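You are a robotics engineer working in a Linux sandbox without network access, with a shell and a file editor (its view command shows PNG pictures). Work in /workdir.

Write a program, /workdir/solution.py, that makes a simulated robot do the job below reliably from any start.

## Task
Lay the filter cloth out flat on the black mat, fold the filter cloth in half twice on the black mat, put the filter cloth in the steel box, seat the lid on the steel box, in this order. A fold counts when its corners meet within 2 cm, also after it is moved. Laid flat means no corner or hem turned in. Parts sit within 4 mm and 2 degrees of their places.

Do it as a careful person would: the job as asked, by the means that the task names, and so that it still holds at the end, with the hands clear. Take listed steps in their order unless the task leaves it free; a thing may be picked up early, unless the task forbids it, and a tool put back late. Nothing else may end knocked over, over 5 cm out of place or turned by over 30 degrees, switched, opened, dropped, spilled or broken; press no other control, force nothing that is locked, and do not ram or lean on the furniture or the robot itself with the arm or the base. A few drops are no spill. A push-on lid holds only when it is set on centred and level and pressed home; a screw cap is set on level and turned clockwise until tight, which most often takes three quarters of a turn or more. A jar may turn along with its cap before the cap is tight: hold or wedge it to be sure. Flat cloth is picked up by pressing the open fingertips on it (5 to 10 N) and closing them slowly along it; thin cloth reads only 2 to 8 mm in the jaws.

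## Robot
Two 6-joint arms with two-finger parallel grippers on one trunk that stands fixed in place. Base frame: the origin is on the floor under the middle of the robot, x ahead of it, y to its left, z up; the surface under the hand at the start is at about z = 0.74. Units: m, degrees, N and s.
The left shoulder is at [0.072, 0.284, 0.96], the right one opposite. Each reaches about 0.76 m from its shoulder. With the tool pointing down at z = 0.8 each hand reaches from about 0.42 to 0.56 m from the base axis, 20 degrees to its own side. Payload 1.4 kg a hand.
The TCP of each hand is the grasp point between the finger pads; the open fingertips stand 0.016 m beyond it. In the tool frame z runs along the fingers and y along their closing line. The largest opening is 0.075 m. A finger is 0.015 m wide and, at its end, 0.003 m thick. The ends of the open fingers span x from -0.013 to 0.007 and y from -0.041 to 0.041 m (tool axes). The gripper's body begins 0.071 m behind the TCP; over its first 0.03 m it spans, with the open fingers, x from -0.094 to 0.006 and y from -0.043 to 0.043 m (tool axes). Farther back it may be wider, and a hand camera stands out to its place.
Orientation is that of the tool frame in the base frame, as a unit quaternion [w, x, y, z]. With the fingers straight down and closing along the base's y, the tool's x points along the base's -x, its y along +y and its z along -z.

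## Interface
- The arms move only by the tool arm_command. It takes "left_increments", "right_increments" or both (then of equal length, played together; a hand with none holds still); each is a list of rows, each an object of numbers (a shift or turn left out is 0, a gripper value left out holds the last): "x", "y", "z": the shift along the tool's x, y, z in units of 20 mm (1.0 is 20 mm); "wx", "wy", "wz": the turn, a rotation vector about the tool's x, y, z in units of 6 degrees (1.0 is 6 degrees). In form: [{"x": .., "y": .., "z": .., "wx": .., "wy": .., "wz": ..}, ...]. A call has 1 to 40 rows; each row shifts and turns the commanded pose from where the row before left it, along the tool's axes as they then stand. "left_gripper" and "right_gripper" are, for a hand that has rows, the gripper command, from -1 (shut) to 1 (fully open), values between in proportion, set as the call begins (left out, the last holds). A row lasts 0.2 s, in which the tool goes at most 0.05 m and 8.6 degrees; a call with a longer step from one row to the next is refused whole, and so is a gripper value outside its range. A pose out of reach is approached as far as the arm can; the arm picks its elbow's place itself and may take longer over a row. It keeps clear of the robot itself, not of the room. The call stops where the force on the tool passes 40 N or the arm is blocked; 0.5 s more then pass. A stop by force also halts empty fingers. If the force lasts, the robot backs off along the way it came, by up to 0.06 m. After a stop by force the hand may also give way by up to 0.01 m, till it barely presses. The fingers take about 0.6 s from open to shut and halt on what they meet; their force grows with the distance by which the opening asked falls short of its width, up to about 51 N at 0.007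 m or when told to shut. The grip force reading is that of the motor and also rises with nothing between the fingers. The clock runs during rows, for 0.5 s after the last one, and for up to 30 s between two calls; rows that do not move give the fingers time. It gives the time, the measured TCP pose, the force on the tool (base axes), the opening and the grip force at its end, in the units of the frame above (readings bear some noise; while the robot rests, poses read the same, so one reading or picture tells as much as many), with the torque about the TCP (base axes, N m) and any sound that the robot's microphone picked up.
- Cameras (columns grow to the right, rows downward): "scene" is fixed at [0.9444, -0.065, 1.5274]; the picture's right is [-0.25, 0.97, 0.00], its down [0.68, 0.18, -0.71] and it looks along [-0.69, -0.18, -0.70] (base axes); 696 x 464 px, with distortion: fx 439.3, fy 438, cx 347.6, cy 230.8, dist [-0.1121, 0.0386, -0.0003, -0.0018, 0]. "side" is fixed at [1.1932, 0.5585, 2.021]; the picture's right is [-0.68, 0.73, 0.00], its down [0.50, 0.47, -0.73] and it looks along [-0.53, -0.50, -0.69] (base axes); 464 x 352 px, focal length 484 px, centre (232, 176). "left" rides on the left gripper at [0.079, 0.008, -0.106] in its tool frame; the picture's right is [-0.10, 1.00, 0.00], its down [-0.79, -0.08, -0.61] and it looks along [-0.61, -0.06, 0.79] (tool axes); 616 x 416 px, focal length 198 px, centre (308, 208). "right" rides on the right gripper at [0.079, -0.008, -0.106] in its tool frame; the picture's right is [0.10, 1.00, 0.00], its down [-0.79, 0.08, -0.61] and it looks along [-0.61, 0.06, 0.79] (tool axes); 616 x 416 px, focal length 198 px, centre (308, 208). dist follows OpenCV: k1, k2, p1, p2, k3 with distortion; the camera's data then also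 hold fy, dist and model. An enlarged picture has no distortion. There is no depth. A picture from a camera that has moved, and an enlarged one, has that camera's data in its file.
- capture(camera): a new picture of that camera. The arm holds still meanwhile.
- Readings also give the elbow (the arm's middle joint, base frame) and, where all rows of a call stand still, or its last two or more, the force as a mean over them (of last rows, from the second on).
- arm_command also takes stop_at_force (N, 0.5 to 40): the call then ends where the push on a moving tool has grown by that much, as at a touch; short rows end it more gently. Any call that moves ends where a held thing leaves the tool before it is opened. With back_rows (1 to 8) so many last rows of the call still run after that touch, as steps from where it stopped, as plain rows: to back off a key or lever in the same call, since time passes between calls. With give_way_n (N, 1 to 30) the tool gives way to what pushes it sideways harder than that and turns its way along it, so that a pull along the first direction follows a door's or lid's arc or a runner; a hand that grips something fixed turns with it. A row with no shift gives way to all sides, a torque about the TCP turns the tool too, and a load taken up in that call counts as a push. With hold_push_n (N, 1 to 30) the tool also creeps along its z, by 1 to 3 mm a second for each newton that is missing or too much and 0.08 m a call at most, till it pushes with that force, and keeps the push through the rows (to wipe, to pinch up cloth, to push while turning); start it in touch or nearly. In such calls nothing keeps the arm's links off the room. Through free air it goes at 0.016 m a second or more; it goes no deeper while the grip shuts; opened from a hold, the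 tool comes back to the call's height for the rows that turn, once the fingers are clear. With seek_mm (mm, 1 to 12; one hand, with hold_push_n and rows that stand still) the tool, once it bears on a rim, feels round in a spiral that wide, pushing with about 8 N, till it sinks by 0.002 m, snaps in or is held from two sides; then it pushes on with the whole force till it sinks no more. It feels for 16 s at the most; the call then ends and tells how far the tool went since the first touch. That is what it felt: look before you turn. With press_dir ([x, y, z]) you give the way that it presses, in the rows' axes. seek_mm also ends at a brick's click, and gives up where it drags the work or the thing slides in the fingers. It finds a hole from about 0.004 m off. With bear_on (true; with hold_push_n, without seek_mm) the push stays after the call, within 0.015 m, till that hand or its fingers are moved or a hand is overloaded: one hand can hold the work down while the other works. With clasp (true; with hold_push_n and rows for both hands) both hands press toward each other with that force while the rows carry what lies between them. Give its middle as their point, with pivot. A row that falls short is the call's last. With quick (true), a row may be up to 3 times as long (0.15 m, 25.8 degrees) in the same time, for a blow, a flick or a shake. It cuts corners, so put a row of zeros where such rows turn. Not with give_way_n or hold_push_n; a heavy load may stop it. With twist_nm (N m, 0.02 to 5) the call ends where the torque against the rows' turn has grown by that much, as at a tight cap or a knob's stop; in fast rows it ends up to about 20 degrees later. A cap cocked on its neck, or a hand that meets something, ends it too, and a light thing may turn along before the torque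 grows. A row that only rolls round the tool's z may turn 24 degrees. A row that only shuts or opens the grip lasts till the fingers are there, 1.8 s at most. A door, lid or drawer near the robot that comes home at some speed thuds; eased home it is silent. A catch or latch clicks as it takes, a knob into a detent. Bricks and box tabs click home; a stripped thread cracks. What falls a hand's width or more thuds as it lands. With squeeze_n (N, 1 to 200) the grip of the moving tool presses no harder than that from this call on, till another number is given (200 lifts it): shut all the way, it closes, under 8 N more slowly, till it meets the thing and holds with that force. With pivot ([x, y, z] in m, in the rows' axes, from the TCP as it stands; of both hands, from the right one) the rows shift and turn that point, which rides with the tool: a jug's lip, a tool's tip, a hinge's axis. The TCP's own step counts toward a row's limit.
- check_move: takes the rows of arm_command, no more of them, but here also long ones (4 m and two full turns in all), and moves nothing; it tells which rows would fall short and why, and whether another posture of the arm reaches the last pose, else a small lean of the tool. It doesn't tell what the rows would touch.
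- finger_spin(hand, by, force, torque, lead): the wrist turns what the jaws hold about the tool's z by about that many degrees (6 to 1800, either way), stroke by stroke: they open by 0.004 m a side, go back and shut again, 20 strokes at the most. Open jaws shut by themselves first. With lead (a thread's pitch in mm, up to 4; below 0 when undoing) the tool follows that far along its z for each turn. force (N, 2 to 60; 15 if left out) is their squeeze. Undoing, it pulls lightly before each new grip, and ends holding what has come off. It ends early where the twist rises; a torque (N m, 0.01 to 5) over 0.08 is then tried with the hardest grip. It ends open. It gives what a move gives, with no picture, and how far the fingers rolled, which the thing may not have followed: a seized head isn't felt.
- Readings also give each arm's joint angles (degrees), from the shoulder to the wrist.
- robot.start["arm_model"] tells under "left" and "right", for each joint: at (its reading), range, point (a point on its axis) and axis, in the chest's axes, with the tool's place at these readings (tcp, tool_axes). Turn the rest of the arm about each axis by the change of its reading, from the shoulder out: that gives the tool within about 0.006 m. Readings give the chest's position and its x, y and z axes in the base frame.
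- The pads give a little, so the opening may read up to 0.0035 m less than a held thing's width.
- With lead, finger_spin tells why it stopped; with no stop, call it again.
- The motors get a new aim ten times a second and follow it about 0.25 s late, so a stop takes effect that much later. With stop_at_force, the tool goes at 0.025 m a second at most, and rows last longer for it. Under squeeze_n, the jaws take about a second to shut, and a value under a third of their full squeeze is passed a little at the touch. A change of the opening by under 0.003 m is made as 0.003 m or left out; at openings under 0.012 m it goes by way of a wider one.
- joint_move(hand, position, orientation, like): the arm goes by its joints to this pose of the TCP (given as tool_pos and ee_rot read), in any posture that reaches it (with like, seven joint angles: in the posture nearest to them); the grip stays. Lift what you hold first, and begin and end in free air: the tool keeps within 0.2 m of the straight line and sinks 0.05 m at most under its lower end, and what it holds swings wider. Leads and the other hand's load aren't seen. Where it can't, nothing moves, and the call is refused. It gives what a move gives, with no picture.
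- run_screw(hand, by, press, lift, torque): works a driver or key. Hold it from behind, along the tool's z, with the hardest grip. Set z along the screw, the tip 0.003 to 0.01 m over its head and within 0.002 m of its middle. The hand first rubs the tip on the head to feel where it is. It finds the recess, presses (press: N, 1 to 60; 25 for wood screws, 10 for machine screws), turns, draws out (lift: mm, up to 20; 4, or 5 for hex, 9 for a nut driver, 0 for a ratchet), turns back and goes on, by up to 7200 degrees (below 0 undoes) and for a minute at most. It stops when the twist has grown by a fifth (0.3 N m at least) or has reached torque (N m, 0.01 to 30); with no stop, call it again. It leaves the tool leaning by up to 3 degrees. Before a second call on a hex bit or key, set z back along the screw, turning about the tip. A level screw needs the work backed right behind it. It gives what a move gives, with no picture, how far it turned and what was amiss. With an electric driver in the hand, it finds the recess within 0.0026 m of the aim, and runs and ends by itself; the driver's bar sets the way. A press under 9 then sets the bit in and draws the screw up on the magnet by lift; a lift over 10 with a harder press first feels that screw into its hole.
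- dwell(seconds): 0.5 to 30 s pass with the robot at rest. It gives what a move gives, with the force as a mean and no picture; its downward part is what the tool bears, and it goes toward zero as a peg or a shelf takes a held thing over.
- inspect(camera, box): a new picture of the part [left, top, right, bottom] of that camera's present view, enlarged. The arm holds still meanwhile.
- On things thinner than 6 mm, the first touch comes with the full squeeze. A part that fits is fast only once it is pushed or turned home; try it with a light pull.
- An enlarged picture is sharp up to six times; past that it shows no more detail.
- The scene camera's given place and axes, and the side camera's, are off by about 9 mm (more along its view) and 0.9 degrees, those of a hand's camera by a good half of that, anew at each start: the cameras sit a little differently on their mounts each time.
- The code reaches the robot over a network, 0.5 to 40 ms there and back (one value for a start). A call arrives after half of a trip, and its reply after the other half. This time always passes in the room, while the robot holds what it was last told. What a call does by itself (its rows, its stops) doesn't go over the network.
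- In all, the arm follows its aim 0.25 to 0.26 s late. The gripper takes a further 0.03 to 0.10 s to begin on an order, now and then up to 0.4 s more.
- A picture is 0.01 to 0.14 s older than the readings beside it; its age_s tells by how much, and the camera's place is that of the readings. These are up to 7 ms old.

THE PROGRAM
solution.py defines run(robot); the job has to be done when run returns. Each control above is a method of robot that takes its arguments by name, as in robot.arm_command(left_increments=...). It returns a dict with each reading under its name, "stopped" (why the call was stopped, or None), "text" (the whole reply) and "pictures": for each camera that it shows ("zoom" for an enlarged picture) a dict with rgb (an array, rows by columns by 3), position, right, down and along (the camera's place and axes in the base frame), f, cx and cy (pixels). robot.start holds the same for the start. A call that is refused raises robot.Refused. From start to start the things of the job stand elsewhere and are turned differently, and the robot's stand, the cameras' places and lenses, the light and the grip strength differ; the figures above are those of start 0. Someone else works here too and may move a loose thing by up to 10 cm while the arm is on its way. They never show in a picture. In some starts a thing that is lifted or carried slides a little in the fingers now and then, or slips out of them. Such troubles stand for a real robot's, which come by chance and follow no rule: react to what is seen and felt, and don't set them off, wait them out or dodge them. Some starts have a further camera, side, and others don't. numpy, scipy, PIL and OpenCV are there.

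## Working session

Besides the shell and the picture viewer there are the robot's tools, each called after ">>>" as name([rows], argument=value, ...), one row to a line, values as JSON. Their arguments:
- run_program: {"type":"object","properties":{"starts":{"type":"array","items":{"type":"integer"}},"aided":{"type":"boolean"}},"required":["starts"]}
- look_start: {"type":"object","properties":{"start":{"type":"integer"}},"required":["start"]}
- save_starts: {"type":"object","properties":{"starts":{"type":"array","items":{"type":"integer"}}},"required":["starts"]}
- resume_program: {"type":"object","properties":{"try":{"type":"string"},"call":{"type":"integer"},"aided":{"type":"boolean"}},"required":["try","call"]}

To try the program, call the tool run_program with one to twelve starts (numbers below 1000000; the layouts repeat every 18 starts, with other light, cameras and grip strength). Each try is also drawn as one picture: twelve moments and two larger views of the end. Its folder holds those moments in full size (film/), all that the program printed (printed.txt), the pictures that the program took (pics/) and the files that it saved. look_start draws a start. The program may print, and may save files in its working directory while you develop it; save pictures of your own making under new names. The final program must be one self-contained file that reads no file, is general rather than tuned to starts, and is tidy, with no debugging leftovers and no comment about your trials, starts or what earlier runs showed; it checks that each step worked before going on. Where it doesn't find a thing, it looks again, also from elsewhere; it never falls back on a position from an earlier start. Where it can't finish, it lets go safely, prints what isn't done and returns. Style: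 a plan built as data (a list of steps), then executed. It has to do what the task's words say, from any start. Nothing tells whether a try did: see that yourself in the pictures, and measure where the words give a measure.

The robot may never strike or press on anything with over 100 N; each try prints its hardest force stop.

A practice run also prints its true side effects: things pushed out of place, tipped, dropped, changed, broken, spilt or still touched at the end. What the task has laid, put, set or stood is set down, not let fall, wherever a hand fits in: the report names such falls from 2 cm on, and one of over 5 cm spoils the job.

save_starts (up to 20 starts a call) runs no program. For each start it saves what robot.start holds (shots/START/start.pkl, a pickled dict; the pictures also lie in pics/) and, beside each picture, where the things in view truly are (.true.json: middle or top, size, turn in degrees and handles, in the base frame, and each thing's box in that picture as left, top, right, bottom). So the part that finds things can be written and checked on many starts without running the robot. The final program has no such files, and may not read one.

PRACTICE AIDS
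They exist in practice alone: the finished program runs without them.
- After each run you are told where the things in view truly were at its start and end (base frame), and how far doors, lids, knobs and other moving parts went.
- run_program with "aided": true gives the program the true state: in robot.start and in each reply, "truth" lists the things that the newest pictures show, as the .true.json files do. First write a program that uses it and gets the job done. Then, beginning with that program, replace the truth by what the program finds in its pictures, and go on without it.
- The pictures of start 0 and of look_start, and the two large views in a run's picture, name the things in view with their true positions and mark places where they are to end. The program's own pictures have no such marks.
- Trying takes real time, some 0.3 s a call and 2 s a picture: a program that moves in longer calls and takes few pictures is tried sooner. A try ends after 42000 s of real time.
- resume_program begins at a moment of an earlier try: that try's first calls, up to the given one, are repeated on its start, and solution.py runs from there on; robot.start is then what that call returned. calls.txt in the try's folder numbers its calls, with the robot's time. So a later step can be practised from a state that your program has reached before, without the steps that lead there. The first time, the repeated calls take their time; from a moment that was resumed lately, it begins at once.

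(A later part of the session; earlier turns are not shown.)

```bash
cd /workdir; cat src/j_lid.py; for r in 103 102; do awk '/#### seat the lid on the box 1/{p=1} p' runs/037_start$r/notes.txt | grep -v "== area" | cut -c1-230; done
```

```text
# ---------------------------------------------------------------- the lid

LID_WEIGHT = 4.0
KNOB_BITE = 0.012
KNOB_WIDTHS = (0.024, 0.036)
CARRY_HEIGHT = LID_ON_BOX + 0.028
SEATING_SHY = 0.004


def overhead_pose(hand, square, quarter):
    """A pose from which the hand's camera looks down on the square; the gripper hides one side of it."""
    way = hand.outward(square.middle)
    facing = way + quarter * np.pi / 2 + wrap(square.yaw - way, np.pi / 2)
    axes = grip_axes(facing, rad(20), facing - rad(120) if quarter else way)
    camera = at(square.middle, square.height + 0.39)
    return hand.reach(camera + axes @ (TCP_TO_TIP - hand.survey.mount[hand.name][0]), axes)


def knob_joints(hand, lid, axes, back=0.0, rise=0.0):
    return hand.joints(at(lid.middle, lid.height + KNOB_MIDDLE + rise) + (KNOB_BITE - back) * axes[:, 2], axes)


def knob_axes(hand, lid, goals):
    """The most upright axes with which the hand holds the knob both here and at the goals."""
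    for intrusion in (0.0, 0.006, 0.012):
        for tilt in rad(np.arange(0, 53, 2)):
            for swing in rad([0, 15, -15, 30, -30]):
                axes = grip_axes(hand.outward(lid.middle) + swing, tilt)
                poses = (knob_joints(hand, place, about_z(wrap(place.yaw - lid.yaw, np.pi / 2)) @ axes, rise=rise)
                         for place in [lid] + goals for rise in (0.004, CARRY_HEIGHT - place.height))
                if all(hand.can_take(q, intrusion) for q in poses):
                    return axes
    raise Failed('the lid is out of reach')


class Carried:
    """The lid in a hand, as it was last seen."""

    def __init__(self, hand, lid):
        self.hand = hand
        self.fix(lid)

    def fix(self, lid):
        tip, axes = self.hand.pose()
        level = turn(np.r_[left_of(lid.slope), 0])
        self.lid = lid
        self.offset, self.axes = level @ (tip - at(lid.middle, lid.height)), level @ axes

    def joints(self, xy, height, yaw):
        turned = about_z(wrap(yaw - self.lid.yaw, np.pi / 2))
        return self.hand.joints(at(xy, height) + turned @ self.offset, turned @ self.axes)

    def expected(self):
        """Where the lid is now, if it has not slid."""
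        tip, axes = self.hand.pose()
        turned = axes @ self.axes.T
        middle = tip - turned @ self.offset
        return Square(middle, self.lid.yaw + heading(turned[:, 0]), LID_HALF, middle[2] - MAT_Z, -turned[:2, 2])

    def held(self):
        return KNOB_WIDTHS[0] < self.hand.width < KNOB_WIDTHS[1]

    def move(self, rig, stops, speed, **extras):
        went = rig.line({self.hand: [self.joints(*stop) for stop in stops]}, speed, **extras)
        if not went or not self.held():
            raise Failed('the lid met something' if self.held() else 'the lid is not in the hand')

    def look(self, views):
        """Learn from these pictures how the lid has slid in the hand."""
        lid = self.expected()
        near = 2.0 * (norm(SEARCH_GRID.xy - lid.middle, axis=-1) < 0.025)
        seen = fit_lid(views, lid) or fit_lid(views, search_square(
            views, LID_HALF, lid.height, lid.yaw + rad(np.arange(-15, 16, 3)), near)[0])
        stage_lid('carried', lid, seen)
        self.fix(seen or lid)
        return self.expected()

    def set_down(self, rig, place):
        """Carry the lid to this place on the table, lower it and let it go."""
        now = self.expected()
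        self.move(rig, [(now.middle, CARRY_HEIGHT, now.yaw), (place.middle, CARRY_HEIGHT, place.yaw),
                        (place.middle, LID_ON_TABLE + 0.015, place.yaw)], 0.12)
        self.move(rig, [(place.middle, LID_ON_TABLE, place.yaw)], 0.03)
        leave_knob(rig)


def take_lid(job, goals):
    """Grip the knob and lift the lid clear of the box's rim."""
    rig, hand, lid = job.rig, job.rig.right, job.lid
    for name in ('lid', 'knob', 'box') if lid.height > BOX_RIM - 0.01 else ('lid', 'knob'):
        rig.obstacles.pop(name, None)
    axes, rise = knob_axes(hand, lid, goals), 0.0 if lid.half else 0.004
    note('knob tilt', round(np.degrees(np.arccos(-axes[2, 2]))))
    rig.travel({hand: knob_joints(hand, lid, axes, 0.05, 0.03), rig.left: watch_pose(rig.left, goals[0].middle)},
               openings={hand: 0.065})
    if lid.half:
        lid = fit_lid(rig.close_views([rig.left], [at(lid.middle, lid.height)], 0.15) + [rig.glance(hand)], lid)
        stage_lid('before grip', job.lid, lid)
        if lid is None:
            raise Failed('the lid is no longer where it was')
    if not rig.line({hand: [knob_joints(hand, lid, axes, back, rise + 0.1 * back) for back in (0.03, 0)]}, speed=0.07):
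        raise Failed('the fingers met the lid')
    rig.settle([hand], 0.002)
    rig.grip({hand: 0.0}, rows=4, squeeze_n=200)
    closing = unit(axes[:2, 1])
    middle = lid.middle + ((hand.tip[:2] - lid.middle) @ closing) * closing
    job.carried = carried = Carried(hand, Square(middle, lid.yaw, LID_HALF, lid.height))
    carried.move(rig, [(middle, lid.height + 0.002, lid.yaw)], 0.05)
    hand.burden = LID_WEIGHT
    carried.move(rig, [(middle, lid.height + 0.015, lid.yaw), (middle, CARRY_HEIGHT + 6 * rise, lid.yaw)], 0.1)
    return carried


def leave_knob(rig):
    hand = rig.right
    hand.burden = 0.0
    rig.play({hand: [hand.q]})
    rig.grip({hand: 0.06}, rows=3)
    tip, axes = hand.pose()
    rig.line({hand: [hand.reach(tip - 0.035 * axes[:, 2] + 0.03 * UP, axes, hand.q)]}, speed=0.12)


def parking_place(job):
    """A place on the table behind the box, clear of the mat."""
    behind = max(job.box.corners()[:, 0].max() + LID_HALF + 0.03, np.clip(job.lid.middle[0], 0.135, 0.18))
    return Square((behind, -0.34), 0.0, LID_HALF, LID_ON_TABLE)


def lid_aside(job):
    site = Square(job.site.middle, heading(job.site.ahead), CLOTH_SIDE / 2)
    corners = job.lid.corners()
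    return site.outside(np.linspace(corners, np.roll(corners, 1, 0), 20)).min() > 0.022


def park_lid(job):
    place = parking_place(job)
    take_lid(job, [place]).set_down(job.rig, place)


def bring_over_box(job, carried, beside):
    """Measure the box with the lid held beside it, and carry the lid over it; again if the box moves meanwhile."""
    rig, last = job.rig, None
    for _ in range(3):
        carried.move(rig, [(beside.middle, CARRY_HEIGHT, beside.yaw)], 0.15)
        views = rig.close_views([rig.left], [at(job.box.middle, BOX_RIM), at(beside.middle, BOX_RIM)], 0.19)
        lid = carried.look(views)
        box = fit_box(hide(views, lid), job.box) or find_box(views, lid)
        stage_box('beside', box)
        if box is None:
            break
        job.box = box
        carried.move(rig, [(box.middle, CARRY_HEIGHT, box.yaw)], 0.12)
        views = rig.close_views([rig.left], [at(box.middle, BOX_RIM)], 0.15)
        under = fit_box(hide(views, carried.look(views)), box)
        stage_box('under lid', under)
        if any(other and norm(other.middle - box.middle) < most for other, most in ((under, 0.012), (last, 0.003))):
            return box
        last = box
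    raise Failed('the box is not where it was')


def seat_lid(job):
    """Set the lid down a little short of its place, and draw it on until its lip drops in."""
    rig, hand, box = job.rig, job.rig.right, job.box
    beside = Square(box.middle + [0.19, 0], box.yaw, LID_HALF, CARRY_HEIGHT)
    carried = take_lid(job, [Square(box.middle, box.yaw, LID_HALF, LID_ON_BOX), beside])
    box = bring_over_box(job, carried, beside)
    onward = direction(box.yaw + rad((-135, -45, 135, 45)[job.tries[seat_lid] % 4]))
    aim = box.middle - SEATING_SHY * onward
    carried.move(rig, [(aim, LID_ON_BOX + 0.013, box.yaw)], 0.05, rows=3)
    rig.settle([hand], 0.0012, 3)
    carried.move(rig, [(aim, LID_ON_BOX + 0.002, box.yaw)], 0.02)
    hand.burden = 0.0
    rig.play({hand: [hand.q] * 2}, squeeze_n=6)
    stage_lid('unloaded', carried.expected(), None, aim)
    start = hand.q.copy()
    for force in (2.5, 3.5, 4.2, 5, 6):
        rig.play({hand: [start] * 3}, loads={hand: hand.bearing(np.r_[force * onward, 0])})
        stage_lid(f'drawn {force}', carried.expected(), None, aim)
        if (hand.tip - hand.pose(start)[0])[:2] @ onward > 0.012:
            break
    leave_knob(rig)


def seated(job):
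    """Whether the lid lies level on the rim, and no part of the rim shows beside it from above."""
    rig, lid = job.rig, job.lid
    if not lid.half or lid.height < BOX_RIM or norm(lid.middle - job.box.middle) > 0.03:
        return False
    above = []
    for quarter in (0, 1):
        rig.travel({rig.right: overhead_pose(rig.right, lid, quarter)})
        above.append(rig.zoom(rig.look('right'), [at(lid.middle, lid.height)], 0.14))
    lid = fit_lid(rig.close_views([rig.left], [at(lid.middle, lid.height)], 0.14) + above, lid)
    stage_lid('END', job.lid, lid)
    return (lid is not None and lid.height < LID_ON_BOX + 0.0018 and norm(lid.slope) < rad(0.85)
            and not any([rim_shows(view, lid) for view in above]))
[236 260s] #### seat the lid on the box 1
[236 260s] knob tilt 26
[242 265s]    before grip | true-box [263.  35.] -8.0d z-43.0 tilt 1 | thought [ 0.6 -1. ] -0.3d z0.1 sl[ 0.2 -0. ] | seen [ 0.9 -0.8] -0.2d z0.1 sl[0.  0.1]
[247 272s] PRINT seat the lid on the box: the lid is not in the hand
[255 279s] knob [938, 938, 909, 654, 642, 687, 794]
[255 279s] #### seat the lid on the box 2
[255 279s] knob tilt 38
[261 287s]    before grip | true-box [308. -40.] -3.0d z-44.0 tilt 0 | thought [ 0.9 -1.2] -0.3d z0.6 sl[ 0.2 -0.7] | seen [ 1.2 -1.8] -0.2d z-0.3 sl[ 0.3 -0.8]
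[271 298s]    carried | true-box [187.  -1.] 0.0d z22.0 tilt 0 | thought [3.1 0.6] 0.3d z2.1 sl[-0.1  0.1] | seen [-0. -1.] -0.3d z0.5 sl[ 0.3 -0.4]
[271 298s]    beside [-0.4 -1.4] -0.1d z0.7 sl[-0. -0.]
[276 300s]    carried | true-box [0. 3.] 1.0d z28.0 tilt 1 | thought [ 0.5 -4.5] -0.9d z0.2 sl[0.1 0.1] | seen [-0.1 -1.1] -0.5d z0.7 sl[0.2 0.4]
[276 300s]    under lid [-1.  -1.3] -0.1d z0.0 sl[-0.  0.]
[283 308s]    unloaded | true-box [ 6. -6.] 0.0d z6.0 tilt 0 | thought [-1.5 -0. ] -0.0d z-2.6 sl[ 0.8 -0.7] | aim [2, -4] box [-100, -317]
[285 309s]    drawn 2.5 | true-box [ 6. -6.] 0.0d z6.0 tilt 1 | thought [-2.   1.6] 0.3d z-2.9 sl[ 0.9 -0.5] | aim [2, -4] box [-100, -317]
[287 310s]    drawn 3.5 | true-box [ 6. -5.] 0.0d z6.0 tilt 1 | thought [-1.7  1. ] 0.3d z-2.4 sl[ 1.  -0.3] | aim [2, -4] box [-100, -317]
[289 312s]    drawn 4.2 | true-box [ 6. -5.] 0.0d z6.0 tilt 1 | thought [-2.1  1.1] 0.3d z-2.6 sl[ 0.9 -0.3] | aim [2, -4] box [-100, -317]
[291 313s]    drawn 5 | true-box [ 6. -5.] 0.0d z6.0 tilt 1 | thought [-2.4  1.1] 0.3d z-3.1 sl[ 0.8 -0.3] | aim [2, -4] box [-100, -317]
[293 314s]    drawn 6 | true-box [ 6. -5.] 0.0d z6.0 tilt 2 | thought [-3.1  2.4] 0.5d z-3.3 sl[ 0.8 -0.1] | aim [2, -4] box [-100, -317]
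[301 321s] knob [508, 460, 480, 628, 952, 942, 938]
[311 332s]    END | true-box [ 5. -4.] 0.0d z6.0 tilt 3 | thought [ 0.8 -1.7] 0.1d z0.7 sl[ 1.7 -2.1] | seen [ 0.8 -1.4] 0.1d z0.3 sl[ 2.  -2.2]
[311 332s] #### seat the lid on the box 3
[311 332s] knob tilt 10
[317 336s]    before grip | true-box [ 5. -4.] 0.0d z6.0 tilt 3 | thought [ 0.8 -1.7] 0.1d z0.7 sl[ 1.7 -2.1] | seen [ 0.4 -1.9] -0.0d z-0.0 sl[ 1.9 -2.4]
[328 347s]    carried | true-box [192.  -1.] 0.0d z32.0 tilt 3 | thought [-1.9 -0.3] -0.4d z0.4 sl[0.9 0.1] | seen [ 0.5 -1.6] 0.0d z0.1 sl[ 3.1 -2.1]
[328 347s]    beside [-0.4 -1.3] -0.0d z0.8 sl[-0. -0.]
[333 351s]    carried | true-box [-5.  3.] 0.0d z25.0 tilt 2 | thought [ 2.  -3.1] 0.2d z0.9 sl[-0.4  0.4] | seen [-0.4 -0.9] 0.1d z1.2 sl[-2.   0.8]
[333 351s]    under lid [-0.8 -1.2] 0.0d z0.1 sl[ 0. -0.]
[339 357s]    unloaded | true-box [-4. -5.] 0.0d z6.0 tilt 0 | thought [-1.1  0.1] -0.1d z-1.4 sl[-0.1 -0.3] | aim [-3, -4] box [-100, -317]
[341 358s]    drawn 2.5 | true-box [-4. -5.] 0.0d z6.0 tilt 0 | thought [-0.2  1.6] -0.0d z-0.9 sl[ 0.2 -0. ] | aim [-3, -4] box [-100, -317]
[343 359s]    drawn 3.5 | true-box [8. 4.] 2.0d z6.0 tilt 3 | thought [1.  1.5] -1.9d z0.1 sl[2.9 1.9] | aim [-3, -4] box [-100, -317]
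[361 374s]    END | true-box [10.  4.] 1.0d z3.0 tilt 2 | thought [ 0.6 -0.3] 0.0d z1.1 sl[0.2 1.1] | seen [ 0.1 -0.5] -0.2d z0.7 sl[-0.   1.3]
[361 374s] #### seat the lid on the box 4
[361 374s] knob tilt 10
[367 379s]    before grip | true-box [10.  4.] 1.0d z3.0 tilt 2 | thought [ 0.6 -0.3] 0.0d z1.1 sl[0.2 1.1] | seen [ 0.3 -1.3] -0.1d z0.3 sl[0.1 1.2]
[378 390s]    carried | true-box [193.  -2.] 0.0d z32.0 tilt 2 | thought [-1.5 -1.1] -0.2d z0.6 sl[ 0.8 -0.1] | seen [ 0.8 -0.8] -0.2d z0.8 sl[1.  1.4]
[378 390s]    beside [-0.6 -1.5] 0.2d z0.8 sl[-0. -0.]
[383 394s]    carried | true-box [-3.  1.] 1.0d z24.0 tilt 1 | thought [ 1.4 -3.6] -0.7d z1.2 sl[-0.6  0.1] | seen [-0.6 -0.6] -0.5d z1.3 sl[-1.   0.9]
[383 394s]    under lid [-1.  -1.4] 0.1d z0.1 sl[0. 0.]
[390 401s]    unloaded | true-box [3. 1.] 0.0d z3.0 tilt 2 | thought [-0.5 -1.9] -0.5d z-0.6 sl[ 0.4 -0. ] | aim [2, 1] box [-100, -317]
[392 402s]    drawn 2.5 | true-box [3. 1.] 0.0d z3.0 tilt 2 | thought [-2.  -2.4] -0.6d z-0.6 sl[ 0.  -0.2] | aim [2, 1] box [-100, -317]
[394 404s]    drawn 3.5 | true-box [3. 0.] 0.0d z3.0 tilt 2 | thought [-3.  -1.7] -0.5d z-0.6 sl[-0.2 -0.3] | aim [2, 1] box [-100, -317]
[396 406s]    drawn 4.2 | true-box [-1. -2.] 0.0d z0.0 tilt 0 | thought [-4.1 -2.6] -0.8d z-1.3 sl[-1.8 -1.2] | aim [6, 2] box [-104, -318]
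[398 407s]    drawn 5 | true-box [-1. -1.] 0.0d z0.0 tilt 0 | thought [-4.2 -2.8] -0.9d z-0.7 sl[-2.7 -2.1] | aim [11, 6] box [-109, -322]
[406 414s]    THINGS lid [15.1 -1.9] 0.2d z2.0 sl[0.1 0.3] 0.105 box [8.4 3.5] 0.2d z0.8 sl[-0. -0.]
[416 421s]    END | true-box [-1. -1.] 0.0d z0.0 tilt 0 | thought [15.1 -1.9] 0.2d z2.0 sl[0.1 0.3] | seen [ 1.5 -1.5] 0.3d z1.6 sl[-0.1  0.1]
[416 421s]    ridges None None None None
[416 421s]    ridges 0.000 None 0.000 0.000
[416 421s] LEFT UNDONE []
[357 396s] #### seat the lid on the box 1
[357 396s] knob tilt 32
[363 401s]    before grip | true-box [287. -18.] -13.0d z-44.0 tilt 0 | thought [ 0.3 -0.8] 0.1d z-0.6 sl[-0.2 -0.4] | seen [ 0.2 -1.2] 0.2d z-0.3 sl[ 0.3 -0.3]
[374 412s]    carried | true-box [189.  -1.] 0.0d z25.0 tilt 0 | thought [ 1.6 -2.4] 0.1d z-0.1 sl[-0.1 -0.2] | seen [-0.  -0.9] -0.2d z-0.5 sl[0.6 0.1]
[374 412s]    beside [-0.2 -1.2] 0.1d z0.5 sl[-0.  0.]
[379 415s]    carried | true-box [0. 1.] 0.0d z30.0 tilt 0 | thought [ 0.3 -2. ] 0.1d z-1.8 sl[-0.1 -0.1] | seen [ 0.5 -2.3] 0.1d z1.2 sl[-0.6 -0.2]
[379 415s]    under lid [ 0.3 -1. ] 0.0d z0.5 sl[-0.   0.1]
[384 420s]    unloaded | true-box [-2.  3.] 0.0d z6.0 tilt 0 | thought [ 0.1 -2.7] -0.0d z-0.3 sl[0.5 0.3] | aim [-3, 2] box [-100, -317]
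[386 421s]    drawn 2.5 | true-box [-3. -1.] 0.0d z4.0 tilt 2 | thought [ 1.9 -4.2] -0.2d z0.4 sl[ 0.5 -0.8] | aim [-3, 2] box [-100, -317]
[388 423s]    drawn 3.5 | true-box [-2. -1.] 0.0d z4.0 tilt 2 | thought [ 1.6 -3.8] -0.2d z1.1 sl[ 0.7 -0.9] | aim [-3, 3] box [-100, -318]
[390 424s]    drawn 4.2 | true-box [ 1. -8.] 0.0d z6.0 tilt 3 | thought [ 1.9 -4.2] 0.1d z1.0 sl[ 1.8 -2.9] | aim [-4, 5] box [-99, -320]
[398 431s] knob [516, 476, 584, 939, 952, 952, 952]
[408 441s]    END | true-box [-2. -8.] 0.0d z0.0 tilt 0 | thought [ 0.6 -1.6] 0.5d z0.3 sl[ 0.3 -0.5] | seen [ 0.4 -0.9] 0.5d z0.1 sl[ 0.1 -0.4]
[408 441s]    ridges None None None None
[408 441s]    ridges 0.000 None 0.000 0.001
[408 441s] LEFT UNDONE []
```

```bash
cd /workdir && wc -l src/*.py && cat src/h_cloth_steps.py
```

```text
   150 src/a_geometry.py
   173 src/b_pictures.py
   167 src/c_survey.py
   375 src/d_motion.py
    53 src/e_setup.py
   162 src/f_cloth_vision.py
   167 src/f_steel_vision.py
   329 src/g_cloth_hands.py
   447 src/h_cloth_steps.py
    44 src/i_box.py
   199 src/j_lid.py
   103 src/y_job.py
    11 src/z_run.py
  2380 total


# ---------------------------------------------------------------- spreading

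LAYING = ((0.3, 0.295, 85, -35), (0.2, 0.19, 70, -5), (0.11, 0.09, 45, 20), (0.05, 0.035, 20, 40), (0, 0.014, 0, 50))
STRAIGHTENING = ((0.008, 0.035, 20), (0.045, 0.075, 40), (0.09, 0.085, 40), (0.045, 0.072, 40), (0.01, 0.036, 40),
                 (0, 0.022, 40))
MOST_MENDS = 2
SHOVELLING = ((0.03, 0.04, -30), (0.03, 0.004, -30), (-0.03, 0.004, -30), (-0.04, 0.03, -30))


class Site:
    """Where the cloth is to lie: its middle, and the way that leads from its near hem to its far one."""

    def __init__(self, middle, ahead):
        self.middle, self.ahead, self.left = np.array(middle), direction(ahead), left_of(direction(ahead))

    def xy(self, ahead, left=0.0):
        return self.middle + ahead * self.ahead + left * self.left


def choose_site(rig):
    between = (rig.left.foot + rig.right.foot)[:2] / 2
    near, rightmost = (between[0] + 0.245, 0.012) if between[0] > -0.45 else (-0.205, 0.025)
    return Site((near + CLOTH_SIDE / 2, np.clip(between[1], rightmost, 0.03)), 0.0)


class Hold:
    """A corner in the jaws, and how the hand must turn to lay the cloth ahead of it on the site."""

    def __init__(self, scoop, toward, site):
        self.scoop, self.hand, self.hem = scoop, scoop.hand, scoop.hem(toward)
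        self.yaw = heading(toward) - self.hem + wrap(heading(-side_of(self.hand) * site.left) - heading(toward))
        self.flips = direction(heading(scoop.bisector) + self.yaw) @ site.ahead < 0

    def joints(self, tip, share, steep, bend, guess):
        """For the cloth turned so far to the site, falling away ahead so steeply and bent so at the fingertips."""
        over, bend = (np.pi - steep, -bend) if self.flips else (steep, bend)
        yaw = share * self.yaw
        return self.hand.reach(tip, self.scoop.carrying(self.hem, yaw, over, bend), guess,
                               np.r_[direction(self.hem + yaw), 0])

    def strain(self, site):
        """How far the wrist would fall short of keeping the hem untwisted."""
        lying = self.scoop.facing + self.yaw - self.flips * side_of(self.hand) * np.pi / 2
        hanging = lying + side_of(self.hand) * np.pi / 4
        rolls = [facing - self.hand.outward(site.xy(ahead, side_of(self.hand) * 0.14))
                 for facing, ahead in ((hanging, 0.2), (lying, -0.15))]
        return sum((max(abs(roll) - rad(112), 0) / rad(60)) ** 2 for roll in rolls)


def best_pair(job, corners, limit):
    """The cheapest scoops of two corners, by the left hand and the right, that keep the arms apart."""
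    def cost(hold):
        return hold.scoop.cost + min(hold.strain(job.site), 2.5) + 2 * (nearly_open and not hold.flips)

    nearly_open = job.cloth.area > 0.7 * CLOTH_SIDE ** 2
    choices = [[(cost(Hold(s, other.xy - corner.xy, job.site)), s) for s in scoop_options(hand, corner)]
               for hand, corner, other in zip(job.rig.hands, corners, corners[::-1])]
    pairs = sorted(((a + b, s, t) for a, s in choices[0] for b, t in choices[1]), key=lambda pair: pair[0])
    return next(((cost, [s, t]) for cost, s, t in pairs if cost < limit and gap_between(s.balls, t.balls) > 0.03),
                (np.inf, None))


def shunning(corner, shunned):
    return sum(cost for xy, cost in shunned if norm(corner.xy - xy) < 0.03)


def choose_hem(job):
    """Scoops for the two pointed places of the outline that most likely span a whole hem."""
    def corner_cost(corner):
        return min(corner.doubt, 12) / 4 + min(corner.blunt / 0.012, 1) + shunning(corner, job.shunned)

    outline = job.cloth
    pairs = [(corner_cost(a) + corner_cost(b) + abs(norm(a.xy - b.xy) - CLOTH_SIDE + 0.01) / 0.04
              + min(outline.bulge(a.xy, b.xy) / 0.03, 2), a, b)
             for a, b in permutations(outline.corners, 2)
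             if norm(a.xy - b.xy) > 0.18 and unit(a.xy - b.xy) @ job.site.left > -0.35]
    best = (np.inf, None)
    for cost, *corners in sorted(pairs, key=lambda pair: pair[0]):
        extra, scoops = best_pair(job, corners, 2 * (best[0] - cost)) if cost < best[0] else (0, None)
        if scoops:
            best = (cost + extra / 2, scoops)
    note('hem cost', float(best[0]))
    return best[1]


def choose_corner(rig, outline, shunned):
    """A scoop, by the left hand if it can, of the place of the outline that is most likely a corner."""
    options = [(min(corner.doubt, 30) / 3 + scoop.cost + 4 * (hand is rig.right) + 2 * shunning(corner, shunned), scoop)
               for corner in outline.corners for hand in rig.hands for scoop in scoop_options(hand, corner)[:1]]
    return [min(options, key=lambda option: option[0])[1]] if options else None


def trail_out(rig, site, hand):
    """Hang the cloth by one corner and trail it over the mat, which brings its other corners out."""
    side = side_of(hand)
    start, end = site.xy(0.14, 0.02 - 0.17 * side), site.xy(-0.11, 0.03 + 0.16 * side)
    facing = hand.outward(site.middle)
    rise = [upright(hand, at((hand.tip[:2] + start) / 2, 0.28)), upright(hand, at(start, 0.46), facing)]
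    fall = [upright(hand, at(start + share * (end - start), height), facing)
            for share, height in ((0.14, 0.39), (0.8, 0.09), (1, 0.012))]
    if rig.line({hand: rise}, speed=0.25) and rig.line({hand: fall}, speed=0.18):
        let_go(rig, [hand], 0.03)


def hang_and_lay(rig, site, scoops):
    """Lift the cloth by two places, draw it taut, and lay it out toward the robot; how the hands hold it."""
    left, right = rig.hands
    holds = [Hold(s, t.xy - s.xy, site) for s, t in (scoops, scoops[::-1])]
    middle, across = (left.tip + right.tip)[:2] / 2, (left.tip - right.tip)[:2]
    swing, span = wrap(heading(site.left) - heading(across)), norm(across)
    front = max(0.01 - CLOTH_SIDE / 2, 0.033 - MAT_HALF[0] - site.middle @ site.ahead)
    top = site.xy(front + 0.34)

    def lead(stops, **options):
        routes = {hand: [hand.q] for hand in rig.hands}
        for xy, width, height, share, steep, bend in stops:
            way = direction(heading(across) + share * swing)
            for hold in holds:
                tip = at(xy + side_of(hold.hand) * width / 2 * way, height)
                routes[hold.hand].append(hold.joints(tip, share, steep(hold), bend(hold), routes[hold.hand][-1]))
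        if not rig.line({hand: route[1:] for hand, route in routes.items()}, **options):
            raise Failed('a corner was lost on the way')

    def rising(share):
        return (lambda hold: np.pi / 2 * (2 - share if hold.flips else share),
                lambda hold: (1 - share) * np.pi / 2 * (-1 if hold.flips else 1) - share * rad(45))

    def fixed(steep, bend):
        return lambda hold: rad(steep), lambda hold: rad(bend)

    lead([(middle + share ** 2 * (top - middle), max(0.96 * span, share * 0.2), 0.02 + 0.32 * share ** 0.7, share,
           *rising(share ** 0.6)) for share in (0.1, 0.25, 0.5, 0.75, 1)], speed=0.22)
    for _ in range(8):
        span = norm(left.tip - right.tip)
        lead([(top, span + 0.03, 0.34, 1, *rising(1))], speed=0.05)
        if norm(left.tip - right.tip) < span + 0.018:
            break
    span = norm(left.tip - right.tip)
    note('taut', float(span), 'flips', [h.flips for h in holds], [round(np.degrees(h.yaw)) for h in holds])
    aside = np.array([max(-0.13 - site.xy(front)[0], 0.02), 0.035]) * (span > CLOTH_SIDE + 0.035)
    lead([(site.xy(front + ahead) + aside * (1 - ahead / 0.3), span + 0.008, height, 1, *fixed(steep, bend))
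          for ahead, height, steep, bend in LAYING], speed=0.16)
    stage('laid', scoops)
    return holds


def flaw(outline, site):
    """How far the outline is from the whole square lying on the mat; under 1, no hem is turned in."""
    if outline.area < 0.8 * CLOTH_SIDE ** 2:
        return np.inf
    quad = outline.quad(site.ahead)
    sides = [(a.xy, b.xy) for a, b in zip(quad, quad[1:] + quad[:1])]
    note('quad', 'sides', np.array([norm(a - b) for a, b in sides]), 'bulge', np.array([outline.bulge(a, b, 0.03) for a, b in sides]), 'blunt', np.array([c.blunt for c in quad]), 'angle', [round(np.degrees(c.angle)) for c in quad])
    return max([(1 - outline.area / CLOTH_SIDE ** 2) / 0.04]
               + [max(c.blunt / 0.036, (np.abs(c.xy) - MAT_HALF).max() / 0.015) for c in quad]
               + [max((CLOTH_SIDE - norm(a - b)) / 0.016, outline.bulge(a, b, 0.03) / 0.012) for a, b in sides])


def missing_tip(job, corner):
    """How much of the corner's tip is missing, judged by how wide it ends in enlarged pictures."""
    rig, spot, missing = job.rig, [at(corner.xy + 0.025 * corner.inward)], []
    for view in [rig.zoom(view, spot, 0.065) for view in job.views[:2]] + rig.fixed_views(spot, 0.065):
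        points = cloth_outline([view]).points - corner.xy
        points = points[norm(points, axis=1) < 0.035]
        if len(points) > 30:
            depth, aside = points @ corner.inward, points @ left_of(corner.inward)
            missing.append(np.mean([np.ptp(aside[depth < depth.min() + cut]) / 2 - cut for cut in (0.002, 0.004, 0.006)]))
    stage_tip(job, corner, missing)
    return np.median(missing) if missing and corner.blunt < 0.016 else corner.blunt


def mends(job, corner):
    return sum(norm(corner.xy - xy) < 0.06 for xy in job.mended)


def turned_tips(job):
    """The corners of the open cloth whose tips stand up or are turned in, the near ones first."""
    if job.tips is None:
        quad = job.cloth.quad(job.site.ahead)
        missing = [missing_tip(job, corner) for corner in quad]
        short = [max(part, corner.blunt - 0.005) for corner, part in zip(quad, missing)]
        tips = [corner.xy + part * corner.inward for corner, part in zip(quad, short)]
        job.limpness += np.clip(norm(tips[1] - tips[3]) - norm(tips[0] - tips[2]), -0.015, 0.015)
        note('  limpness', np.array([norm(tips[1] - tips[3]) - norm(tips[0] - tips[2]), job.limpness]))
        slack = 0.0003 * job.tries[flatten_tips]
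        job.tips = [quad[k] for k in (0, 3, 1, 2)
                    if missing[k] > 0.0072 + slack or k in (0, 3) and not mends(job, quad[k]) and short[k] > 0.0052 + slack]
    return job.tips


def lies_open(job):
    return flaw(job.cloth, job.site) < min(0.8 + 0.05 * job.tries[spread_cloth], 1.3)


def lies_flat(job):
    return lies_open(job) and not turned_tips(job)


def lay_by(job, scoops):
    """Take the cloth by these two places and lay it out, noting which diagonal is limp; whether it could be taken."""
    rig, site = job.rig, job.site
    if not take(rig, scoops, 0.035):
        return False
    spot = scoops[0].xy - job.cloth.middle
    job.limpness *= -np.sign((spot @ site.ahead) * (spot @ site.left)) * (job.cloth.area > 0.9 * CLOTH_SIDE ** 2)
    doubled = [hold for hold in hang_and_lay(rig, site, scoops) if hold.hand.width > DOUBLED]
    job.limpness += sum(0.008 * side_of(hold.hand) for hold in doubled)
    job.mended, job.shovelled = MOST_MENDS * [hold.hand.tip[:2] for hold in doubled if not hold.flips], False
    job.shunned = [(hand.tip[:2], 1.0) for hand in rig.hands]
    let_go(rig, rig.hands)
    return True


def spread_cloth(job):
    """One round of spreading: lay the cloth out by a hem or, where none shows, trail it out by a corner."""
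    rig, site, outline = job.rig, job.site, job.cloth
    if not len(outline.points):
        raise Failed('the cloth is not in view')
    heap = outline.area < 0.035 and np.ptp(outline.points, axis=0).max() < 0.27 or outline.middle[1] > 0.2
    stuck = job.lays >= 3 and outline.area < 0.9 * CLOTH_SIDE ** 2
    scoops = not heap and not stuck and choose_hem(job) or choose_corner(rig, outline, job.shunned)
    if not scoops or job.misses >= 3:
        hand, job.shunned, job.lays, job.misses = pinch_anywhere(rig, outline), [], 0, 0
        return hand and trail_out(rig, site, hand)
    if len(scoops) == 2 and lay_by(job, scoops):
        job.lays, job.misses = job.lays + 1, 0
    elif len(scoops) == 1 and take(rig, scoops, 0.035):
        trail_out(rig, site, scoops[0].hand)
        job.shunned, job.lays, job.misses = [], 0, 0
    else:
        job.shunned, job.misses = job.shunned + [(scoop.xy, 3.0) for scoop in scoops], job.misses + 1


def straighten_tip(job, corner):
    """Scoop up a tip that is turned up and in, let the cloth's weight bend it back, and lay it down again."""
    rig = job.rig
    options = [scoop for hand in rig.hands for scoop in scoop_options(hand, corner, kind=TipScoop)]
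    scoop = min(options, key=lambda scoop: scoop.cost, default=None)
    job.mended.append(corner.xy)
    if not scoop or not take(rig, [scoop], 0.025):
        raise Failed('the tip cannot be taken')
    doubled = scoop.hand.width > DOUBLED
    rig.line({scoop.hand: scoop.lifting(STRAIGHTENING)}, speed=0.12)
    stage('mended', [scoop])
    let_go(rig, [scoop.hand])
    if doubled and not job.shovelled:
        job.shovelled = True
        stage_snap('before shovel', scoop.hand)
        rig.line({scoop.hand: scoop.lifting(SHOVELLING)}, speed=0.07, openings={scoop.hand: 0.0})


def turn_over(job):
    """Lay the open cloth out anew by its far corners."""
    scoops = best_pair(job, job.cloth.quad(job.site.ahead)[1:3], np.inf)[1] or choose_hem(job)
    if not scoops or not lay_by(job, scoops):
        raise Failed('the cloth cannot be turned over')


def flatten_tips(job):
    """Straighten a near tip; one that is far or tucked under is got at by turning the cloth over."""
    for corner in turned_tips(job):
        near = (corner.xy - job.cloth.middle) @ job.site.ahead < 0
        if near and mends(job, corner) < MOST_MENDS:
            return straighten_tip(job, corner)
    return turn_over(job)


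# ---------------------------------------------------------------- folding

End = namedtuple('End', 'xy inward')
HANG_HEIGHT = 0.178
SAGGING = np.array([1, 1.06])
TRAILING = ((0.235, 0.168, -5, 45), (0.195, 0.147, -5, 40), (0.14, 0.125, -5, 40), (0.08, 0.08, -5, 45),
            (0.025, 0.03, 0, 48), (0, 0.012, 0, 50))


def line_ends(job, along):
    """The two ends of the printed line that halves the cloth and runs about that way, the one behind first."""
    middle, _, angle = cv2.minAreaRect(np.float32(job.cloth.points))
    along = direction(heading(along) + wrap(rad(angle) - heading(along), np.pi / 2))
    half = np.ptp(job.cloth.points @ along) / 2
    places = [printed_line(job.views, middle - half * way, way, (0.02, 0.06), LAYER, 0.025) for way in (along, -along)]
    if any(xy is None for xy in places):
        raise Failed('the line to fold on does not show')
    along = unit(places[1] - places[0])
    return [End(job.cloth.crossing(xy, along), way) for xy, way in zip(places, (along, -along))]


def line_pinch(hand, end, ahead, tilt):
    """A pinch of this end of the line, the fingers pointing ahead by this tilt at least; or None."""
    options = scoop_options(hand, end, 1, (tilt,), (0,), LinePinch)
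    return next((pinch for pinch in options if direction(pinch.facing) @ ahead > 0), None)


def lead_line(rig, grips, way, stops, speed):
    """Lead the pinches through stops that give each its place, its height and how far it points against the way."""
    routes = {grip.hand: [grip.hand.q] for grip in grips}
    for stop in stops:
        for grip, (xy, height, trailing) in zip(grips, stop):
            axes = tipped(way, rad(trailing)) @ about_z(wrap(heading(way) - heading(grip.inward), np.pi)) @ grip.axes
            routes[grip.hand].append(grip.hand.reach(at(xy, height), axes, routes[grip.hand][-1], np.r_[left_of(way), 0]))
    went = rig.line({hand: route[1:] for hand, route in routes.items()}, speed)
    if not went and len(stops) > 1 or min(hand.width for hand in routes) < HOLDING:
        raise Failed('the cloth was lost on the way')


def folding_place(job):
    """Where the middle of the cloth is to lie once folded: ahead between the arms, and clear of the box."""
    site, between = job.site, (job.rig.left.foot + job.rig.right.foot)[:2] / 2
    clear = np.clip(0.333 - (between - job.box.middle) @ site.left, 0, 0.05)
    return site.xy(-0.003, (between - site.middle) @ site.left + clear)


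def line_grips(job):
    """For each side that the cloth can be laid down toward: its cost, that side, and the near and the far pinch."""
    rig, ahead, place = job.rig, job.site.ahead, folding_place(job)
    near_end, far_end = line_ends(job, ahead)
    plans = []
    for hand in rig.hands:
        grips = [line_pinch(rig.other(hand), near_end, ahead, 6), line_pinch(hand, far_end, ahead, 36)]
        cost = norm(far_end.xy - hand.foot[:2]) + 2 * norm(place - hand.foot[:2]) - 10 * firm_side(job, side_of(hand))
        plans += [(cost, side_of(hand), grips)] if all(grips) else []
    return sorted(plans, key=lambda plan: plan[0])


def firm_side(job, side):
    """Whether the near corner on this side lies on the firm diagonal, whose tips do not tuck under when scooped."""
    return side * job.limpness <= 0


def lies_ready(job):
    """Whether the cloth lies flat, and so that the first fold can bring a firm corner lowest."""
    if not lies_flat(job):
        return False
    with suppress(Failed):
        return job.tries[turn_over] >= 2 or any(firm_side(job, side) for _, side, _ in line_grips(job))
    return True


def fold_once(job):
    """Lift the cloth by its middle line, so that both halves hang from it, and lay them down on one side."""
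    rig, ahead, plans = job.rig, job.site.ahead, line_grips(job)
    if not plans:
        raise Failed('the line is out of reach')
    _, side, (near, far) = plans[0]
    grips, way, job.hem_side, job.setbacks = [near, far], side * job.site.left, -side, 0
    note('  limp', np.array([job.limpness, stage_limpness(job)]), 'hem', job.hem_side, 'plans', len(plans))
    if not take(rig, [far], 0.015):
        raise Failed('the line cannot be taken')
    lead_line(rig, [far], way, [[(far.pinch, 0.02, 40)]], 0.1)
    if not take(rig, [near], 0.015):
        raise Failed('the line cannot be taken')
    start = np.array([near.pinch, far.pinch])
    end = folding_place(job) + CLOTH_SIDE / 4 * way
    halves = np.outer([-0.5, 0.5], ahead)
    top = end - TRAILING[0][0] * way + norm(start[1] - start[0]) * halves
    lead_line(rig, grips, way, [zip(start + share * (top - start), rise * HANG_HEIGHT * SAGGING, (-12, 42))
                                for share, rise in ((0.05, 0.4), (0.25, 0.8), (0.5, 1), (0.9, 1))], 0.16)
    lead_line(rig, grips, way, [zip(top + 0.02 * halves, TRAILING[0][1] * SAGGING, TRAILING[0][2:])], 0.05)
    span = (far.hand.tip - near.hand.tip)[:2] @ ahead + 0.004
    note('  span', np.array([norm(start[1] - start[0]), span]))
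    stage('hanging', grips, 0.17)
    lead_line(rig, grips, way, [zip(end - back * way + span * halves, height * SAGGING, trailing)
                                for back, height, *trailing in TRAILING[1:]], 0.12)
    stage('laid', grips, 0.17)
    let_go(rig, rig.hands)


FOLD_ARC = ((0.03, 0.09), (0.11, 0.22), (0.3, 0.35), (0.5, 0.39), (0.68, 0.33), (0.83, 0.2), (0.95, 0.06), (1, 0))


def fold_route(scoop, other, goal, arc=FOLD_ARC):
    """Joint angles that carry a scooped corner over onto the goal, and how badly the arm manages that."""
    hand, hem = scoop.hand, scoop.hem(other.xy - scoop.xy)
    along = direction(hem)
    start = scoop.pinch - 0.004 * scoop.inward
    held = start - scoop.shove - scoop.xy
    end = goal - held + (2 * held @ along - 0.011) * along
    route, strain = [scoop.q], 0.0
    for share, rise in arc:
        tip = at(start + share * (end - start), 0.015 + rise * norm(end - start))
        over = np.pi - 2 * np.arctan2(rise, share)
        relief = turn([0, scoop.tilt * (0.35 * np.sin(over) + 0.3 * over / np.pi), 0])
        axes = scoop.carrying(hem, 0, over, np.pi / 2 - over * 135 / 180) @ relief
        route.append(hand.reach(tip, axes, route[-1], np.r_[along, 0]))
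        place, actual = hand.pose(route[-1])
        strain = max(strain, norm(place - tip) / 0.002 + norm((axes.T - actual.T) @ np.r_[along, 0]) / 0.3)
    return route[1:], strain + norm(turn_vector(axes.T @ actual)) / rad(30)


def plan_fold(rig, corners, goals):
    """The cost and the scoops, by the left hand and the right, that best carry the corners onto the goals."""
    choices = []
    for hand, corner, other, goal in zip(rig.hands, corners, corners[::-1], goals):
        choices.append([])
        for scoop in scoop_options(hand, corner, 2, (0, 24), (0,)):
            route, strain = fold_route(scoop, other, goal, FOLD_ARC[1::2])
            stops = np.array([scoop.pose(HOVER), scoop.q] + route)
            between = interp1d(range(len(stops)), stops, axis=0)(np.linspace(0, len(stops) - 1, 2 * len(stops) - 1))
            choices[-1].append((scoop.cost + strain, scoop, [hand.balls(q) for q in between]))
    plans = [(a + b + max(0.03 - min(map(gap_between, left_balls, right_balls)), 0) / 0.005, [s, t])
             for a, s, left_balls in choices[0] for b, t, right_balls in choices[1]]
    return min(plans, key=lambda plan: plan[0], default=(np.inf, None))


def fold_again(job):
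    """Scoop up the two far corners and carry them over onto the near ones."""
    rig = job.rig
    near_left, far_left, far_right, near_right = job.cloth.quad(job.site.ahead)
    goals = [corner.xy + 0.002 * corner.inward + 0.006 * job.site.ahead for corner in (near_left, near_right)]
    cost, scoops = plan_fold(rig, (far_left, far_right), goals)
    note('fold plan', float(cost), *goals)
    if not scoops:
        raise Failed('the corners are out of reach')
    loose = scoops[job.hem_side < 0]
    loose.thinnest, loose.shove = DOUBLED, 0.004 * loose.bisector - 0.009 * job.site.ahead
    if not take(rig, scoops, 0.02):
        raise Failed('the corners cannot be taken')
    routes = {s.hand: fold_route(s, t, goal)[0] for s, t, goal in zip(scoops, scoops[::-1], goals)}
    lifted = rig.line({hand: route[:2] for hand, route in routes.items()}, speed=0.12)
    if not lifted or left_behind(rig, loose, 0.13):
        lay_back(rig, scoops)
        raise Spoilt('a layer was left behind')
    if not rig.line({hand: route[2:] for hand, route in routes.items()}, speed=0.12):
        raise Spoilt('a corner was lost on the way')
    rig.settle(rig.hands)
    stage_fold('end', scoops)
    let_go(rig, rig.hands)


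def has_shape(outline, short, long):
    """Whether the outline fills a rectangle with these sides; a flap that is off makes it wider or leaves it gaps."""
    if not len(outline.points):
        return False
    sides = sorted(cv2.minAreaRect(np.float32(outline.points))[1])
    note('shape', np.array(sides), 'fill', outline.area / (short * long))
    return sides[0] < short + 0.012 and sides[1] < 1.04 * long + 0.009 and outline.area > 0.84 * short * long


def folded_once(job):
    return job.setbacks < 3 and has_shape(job.cloth, CLOTH_SIDE / 2, CLOTH_SIDE)


def folded_twice(job):
    return job.setbacks < 3 and has_shape(job.cloth, CLOTH_SIDE / 2, CLOTH_SIDE / 2)
```

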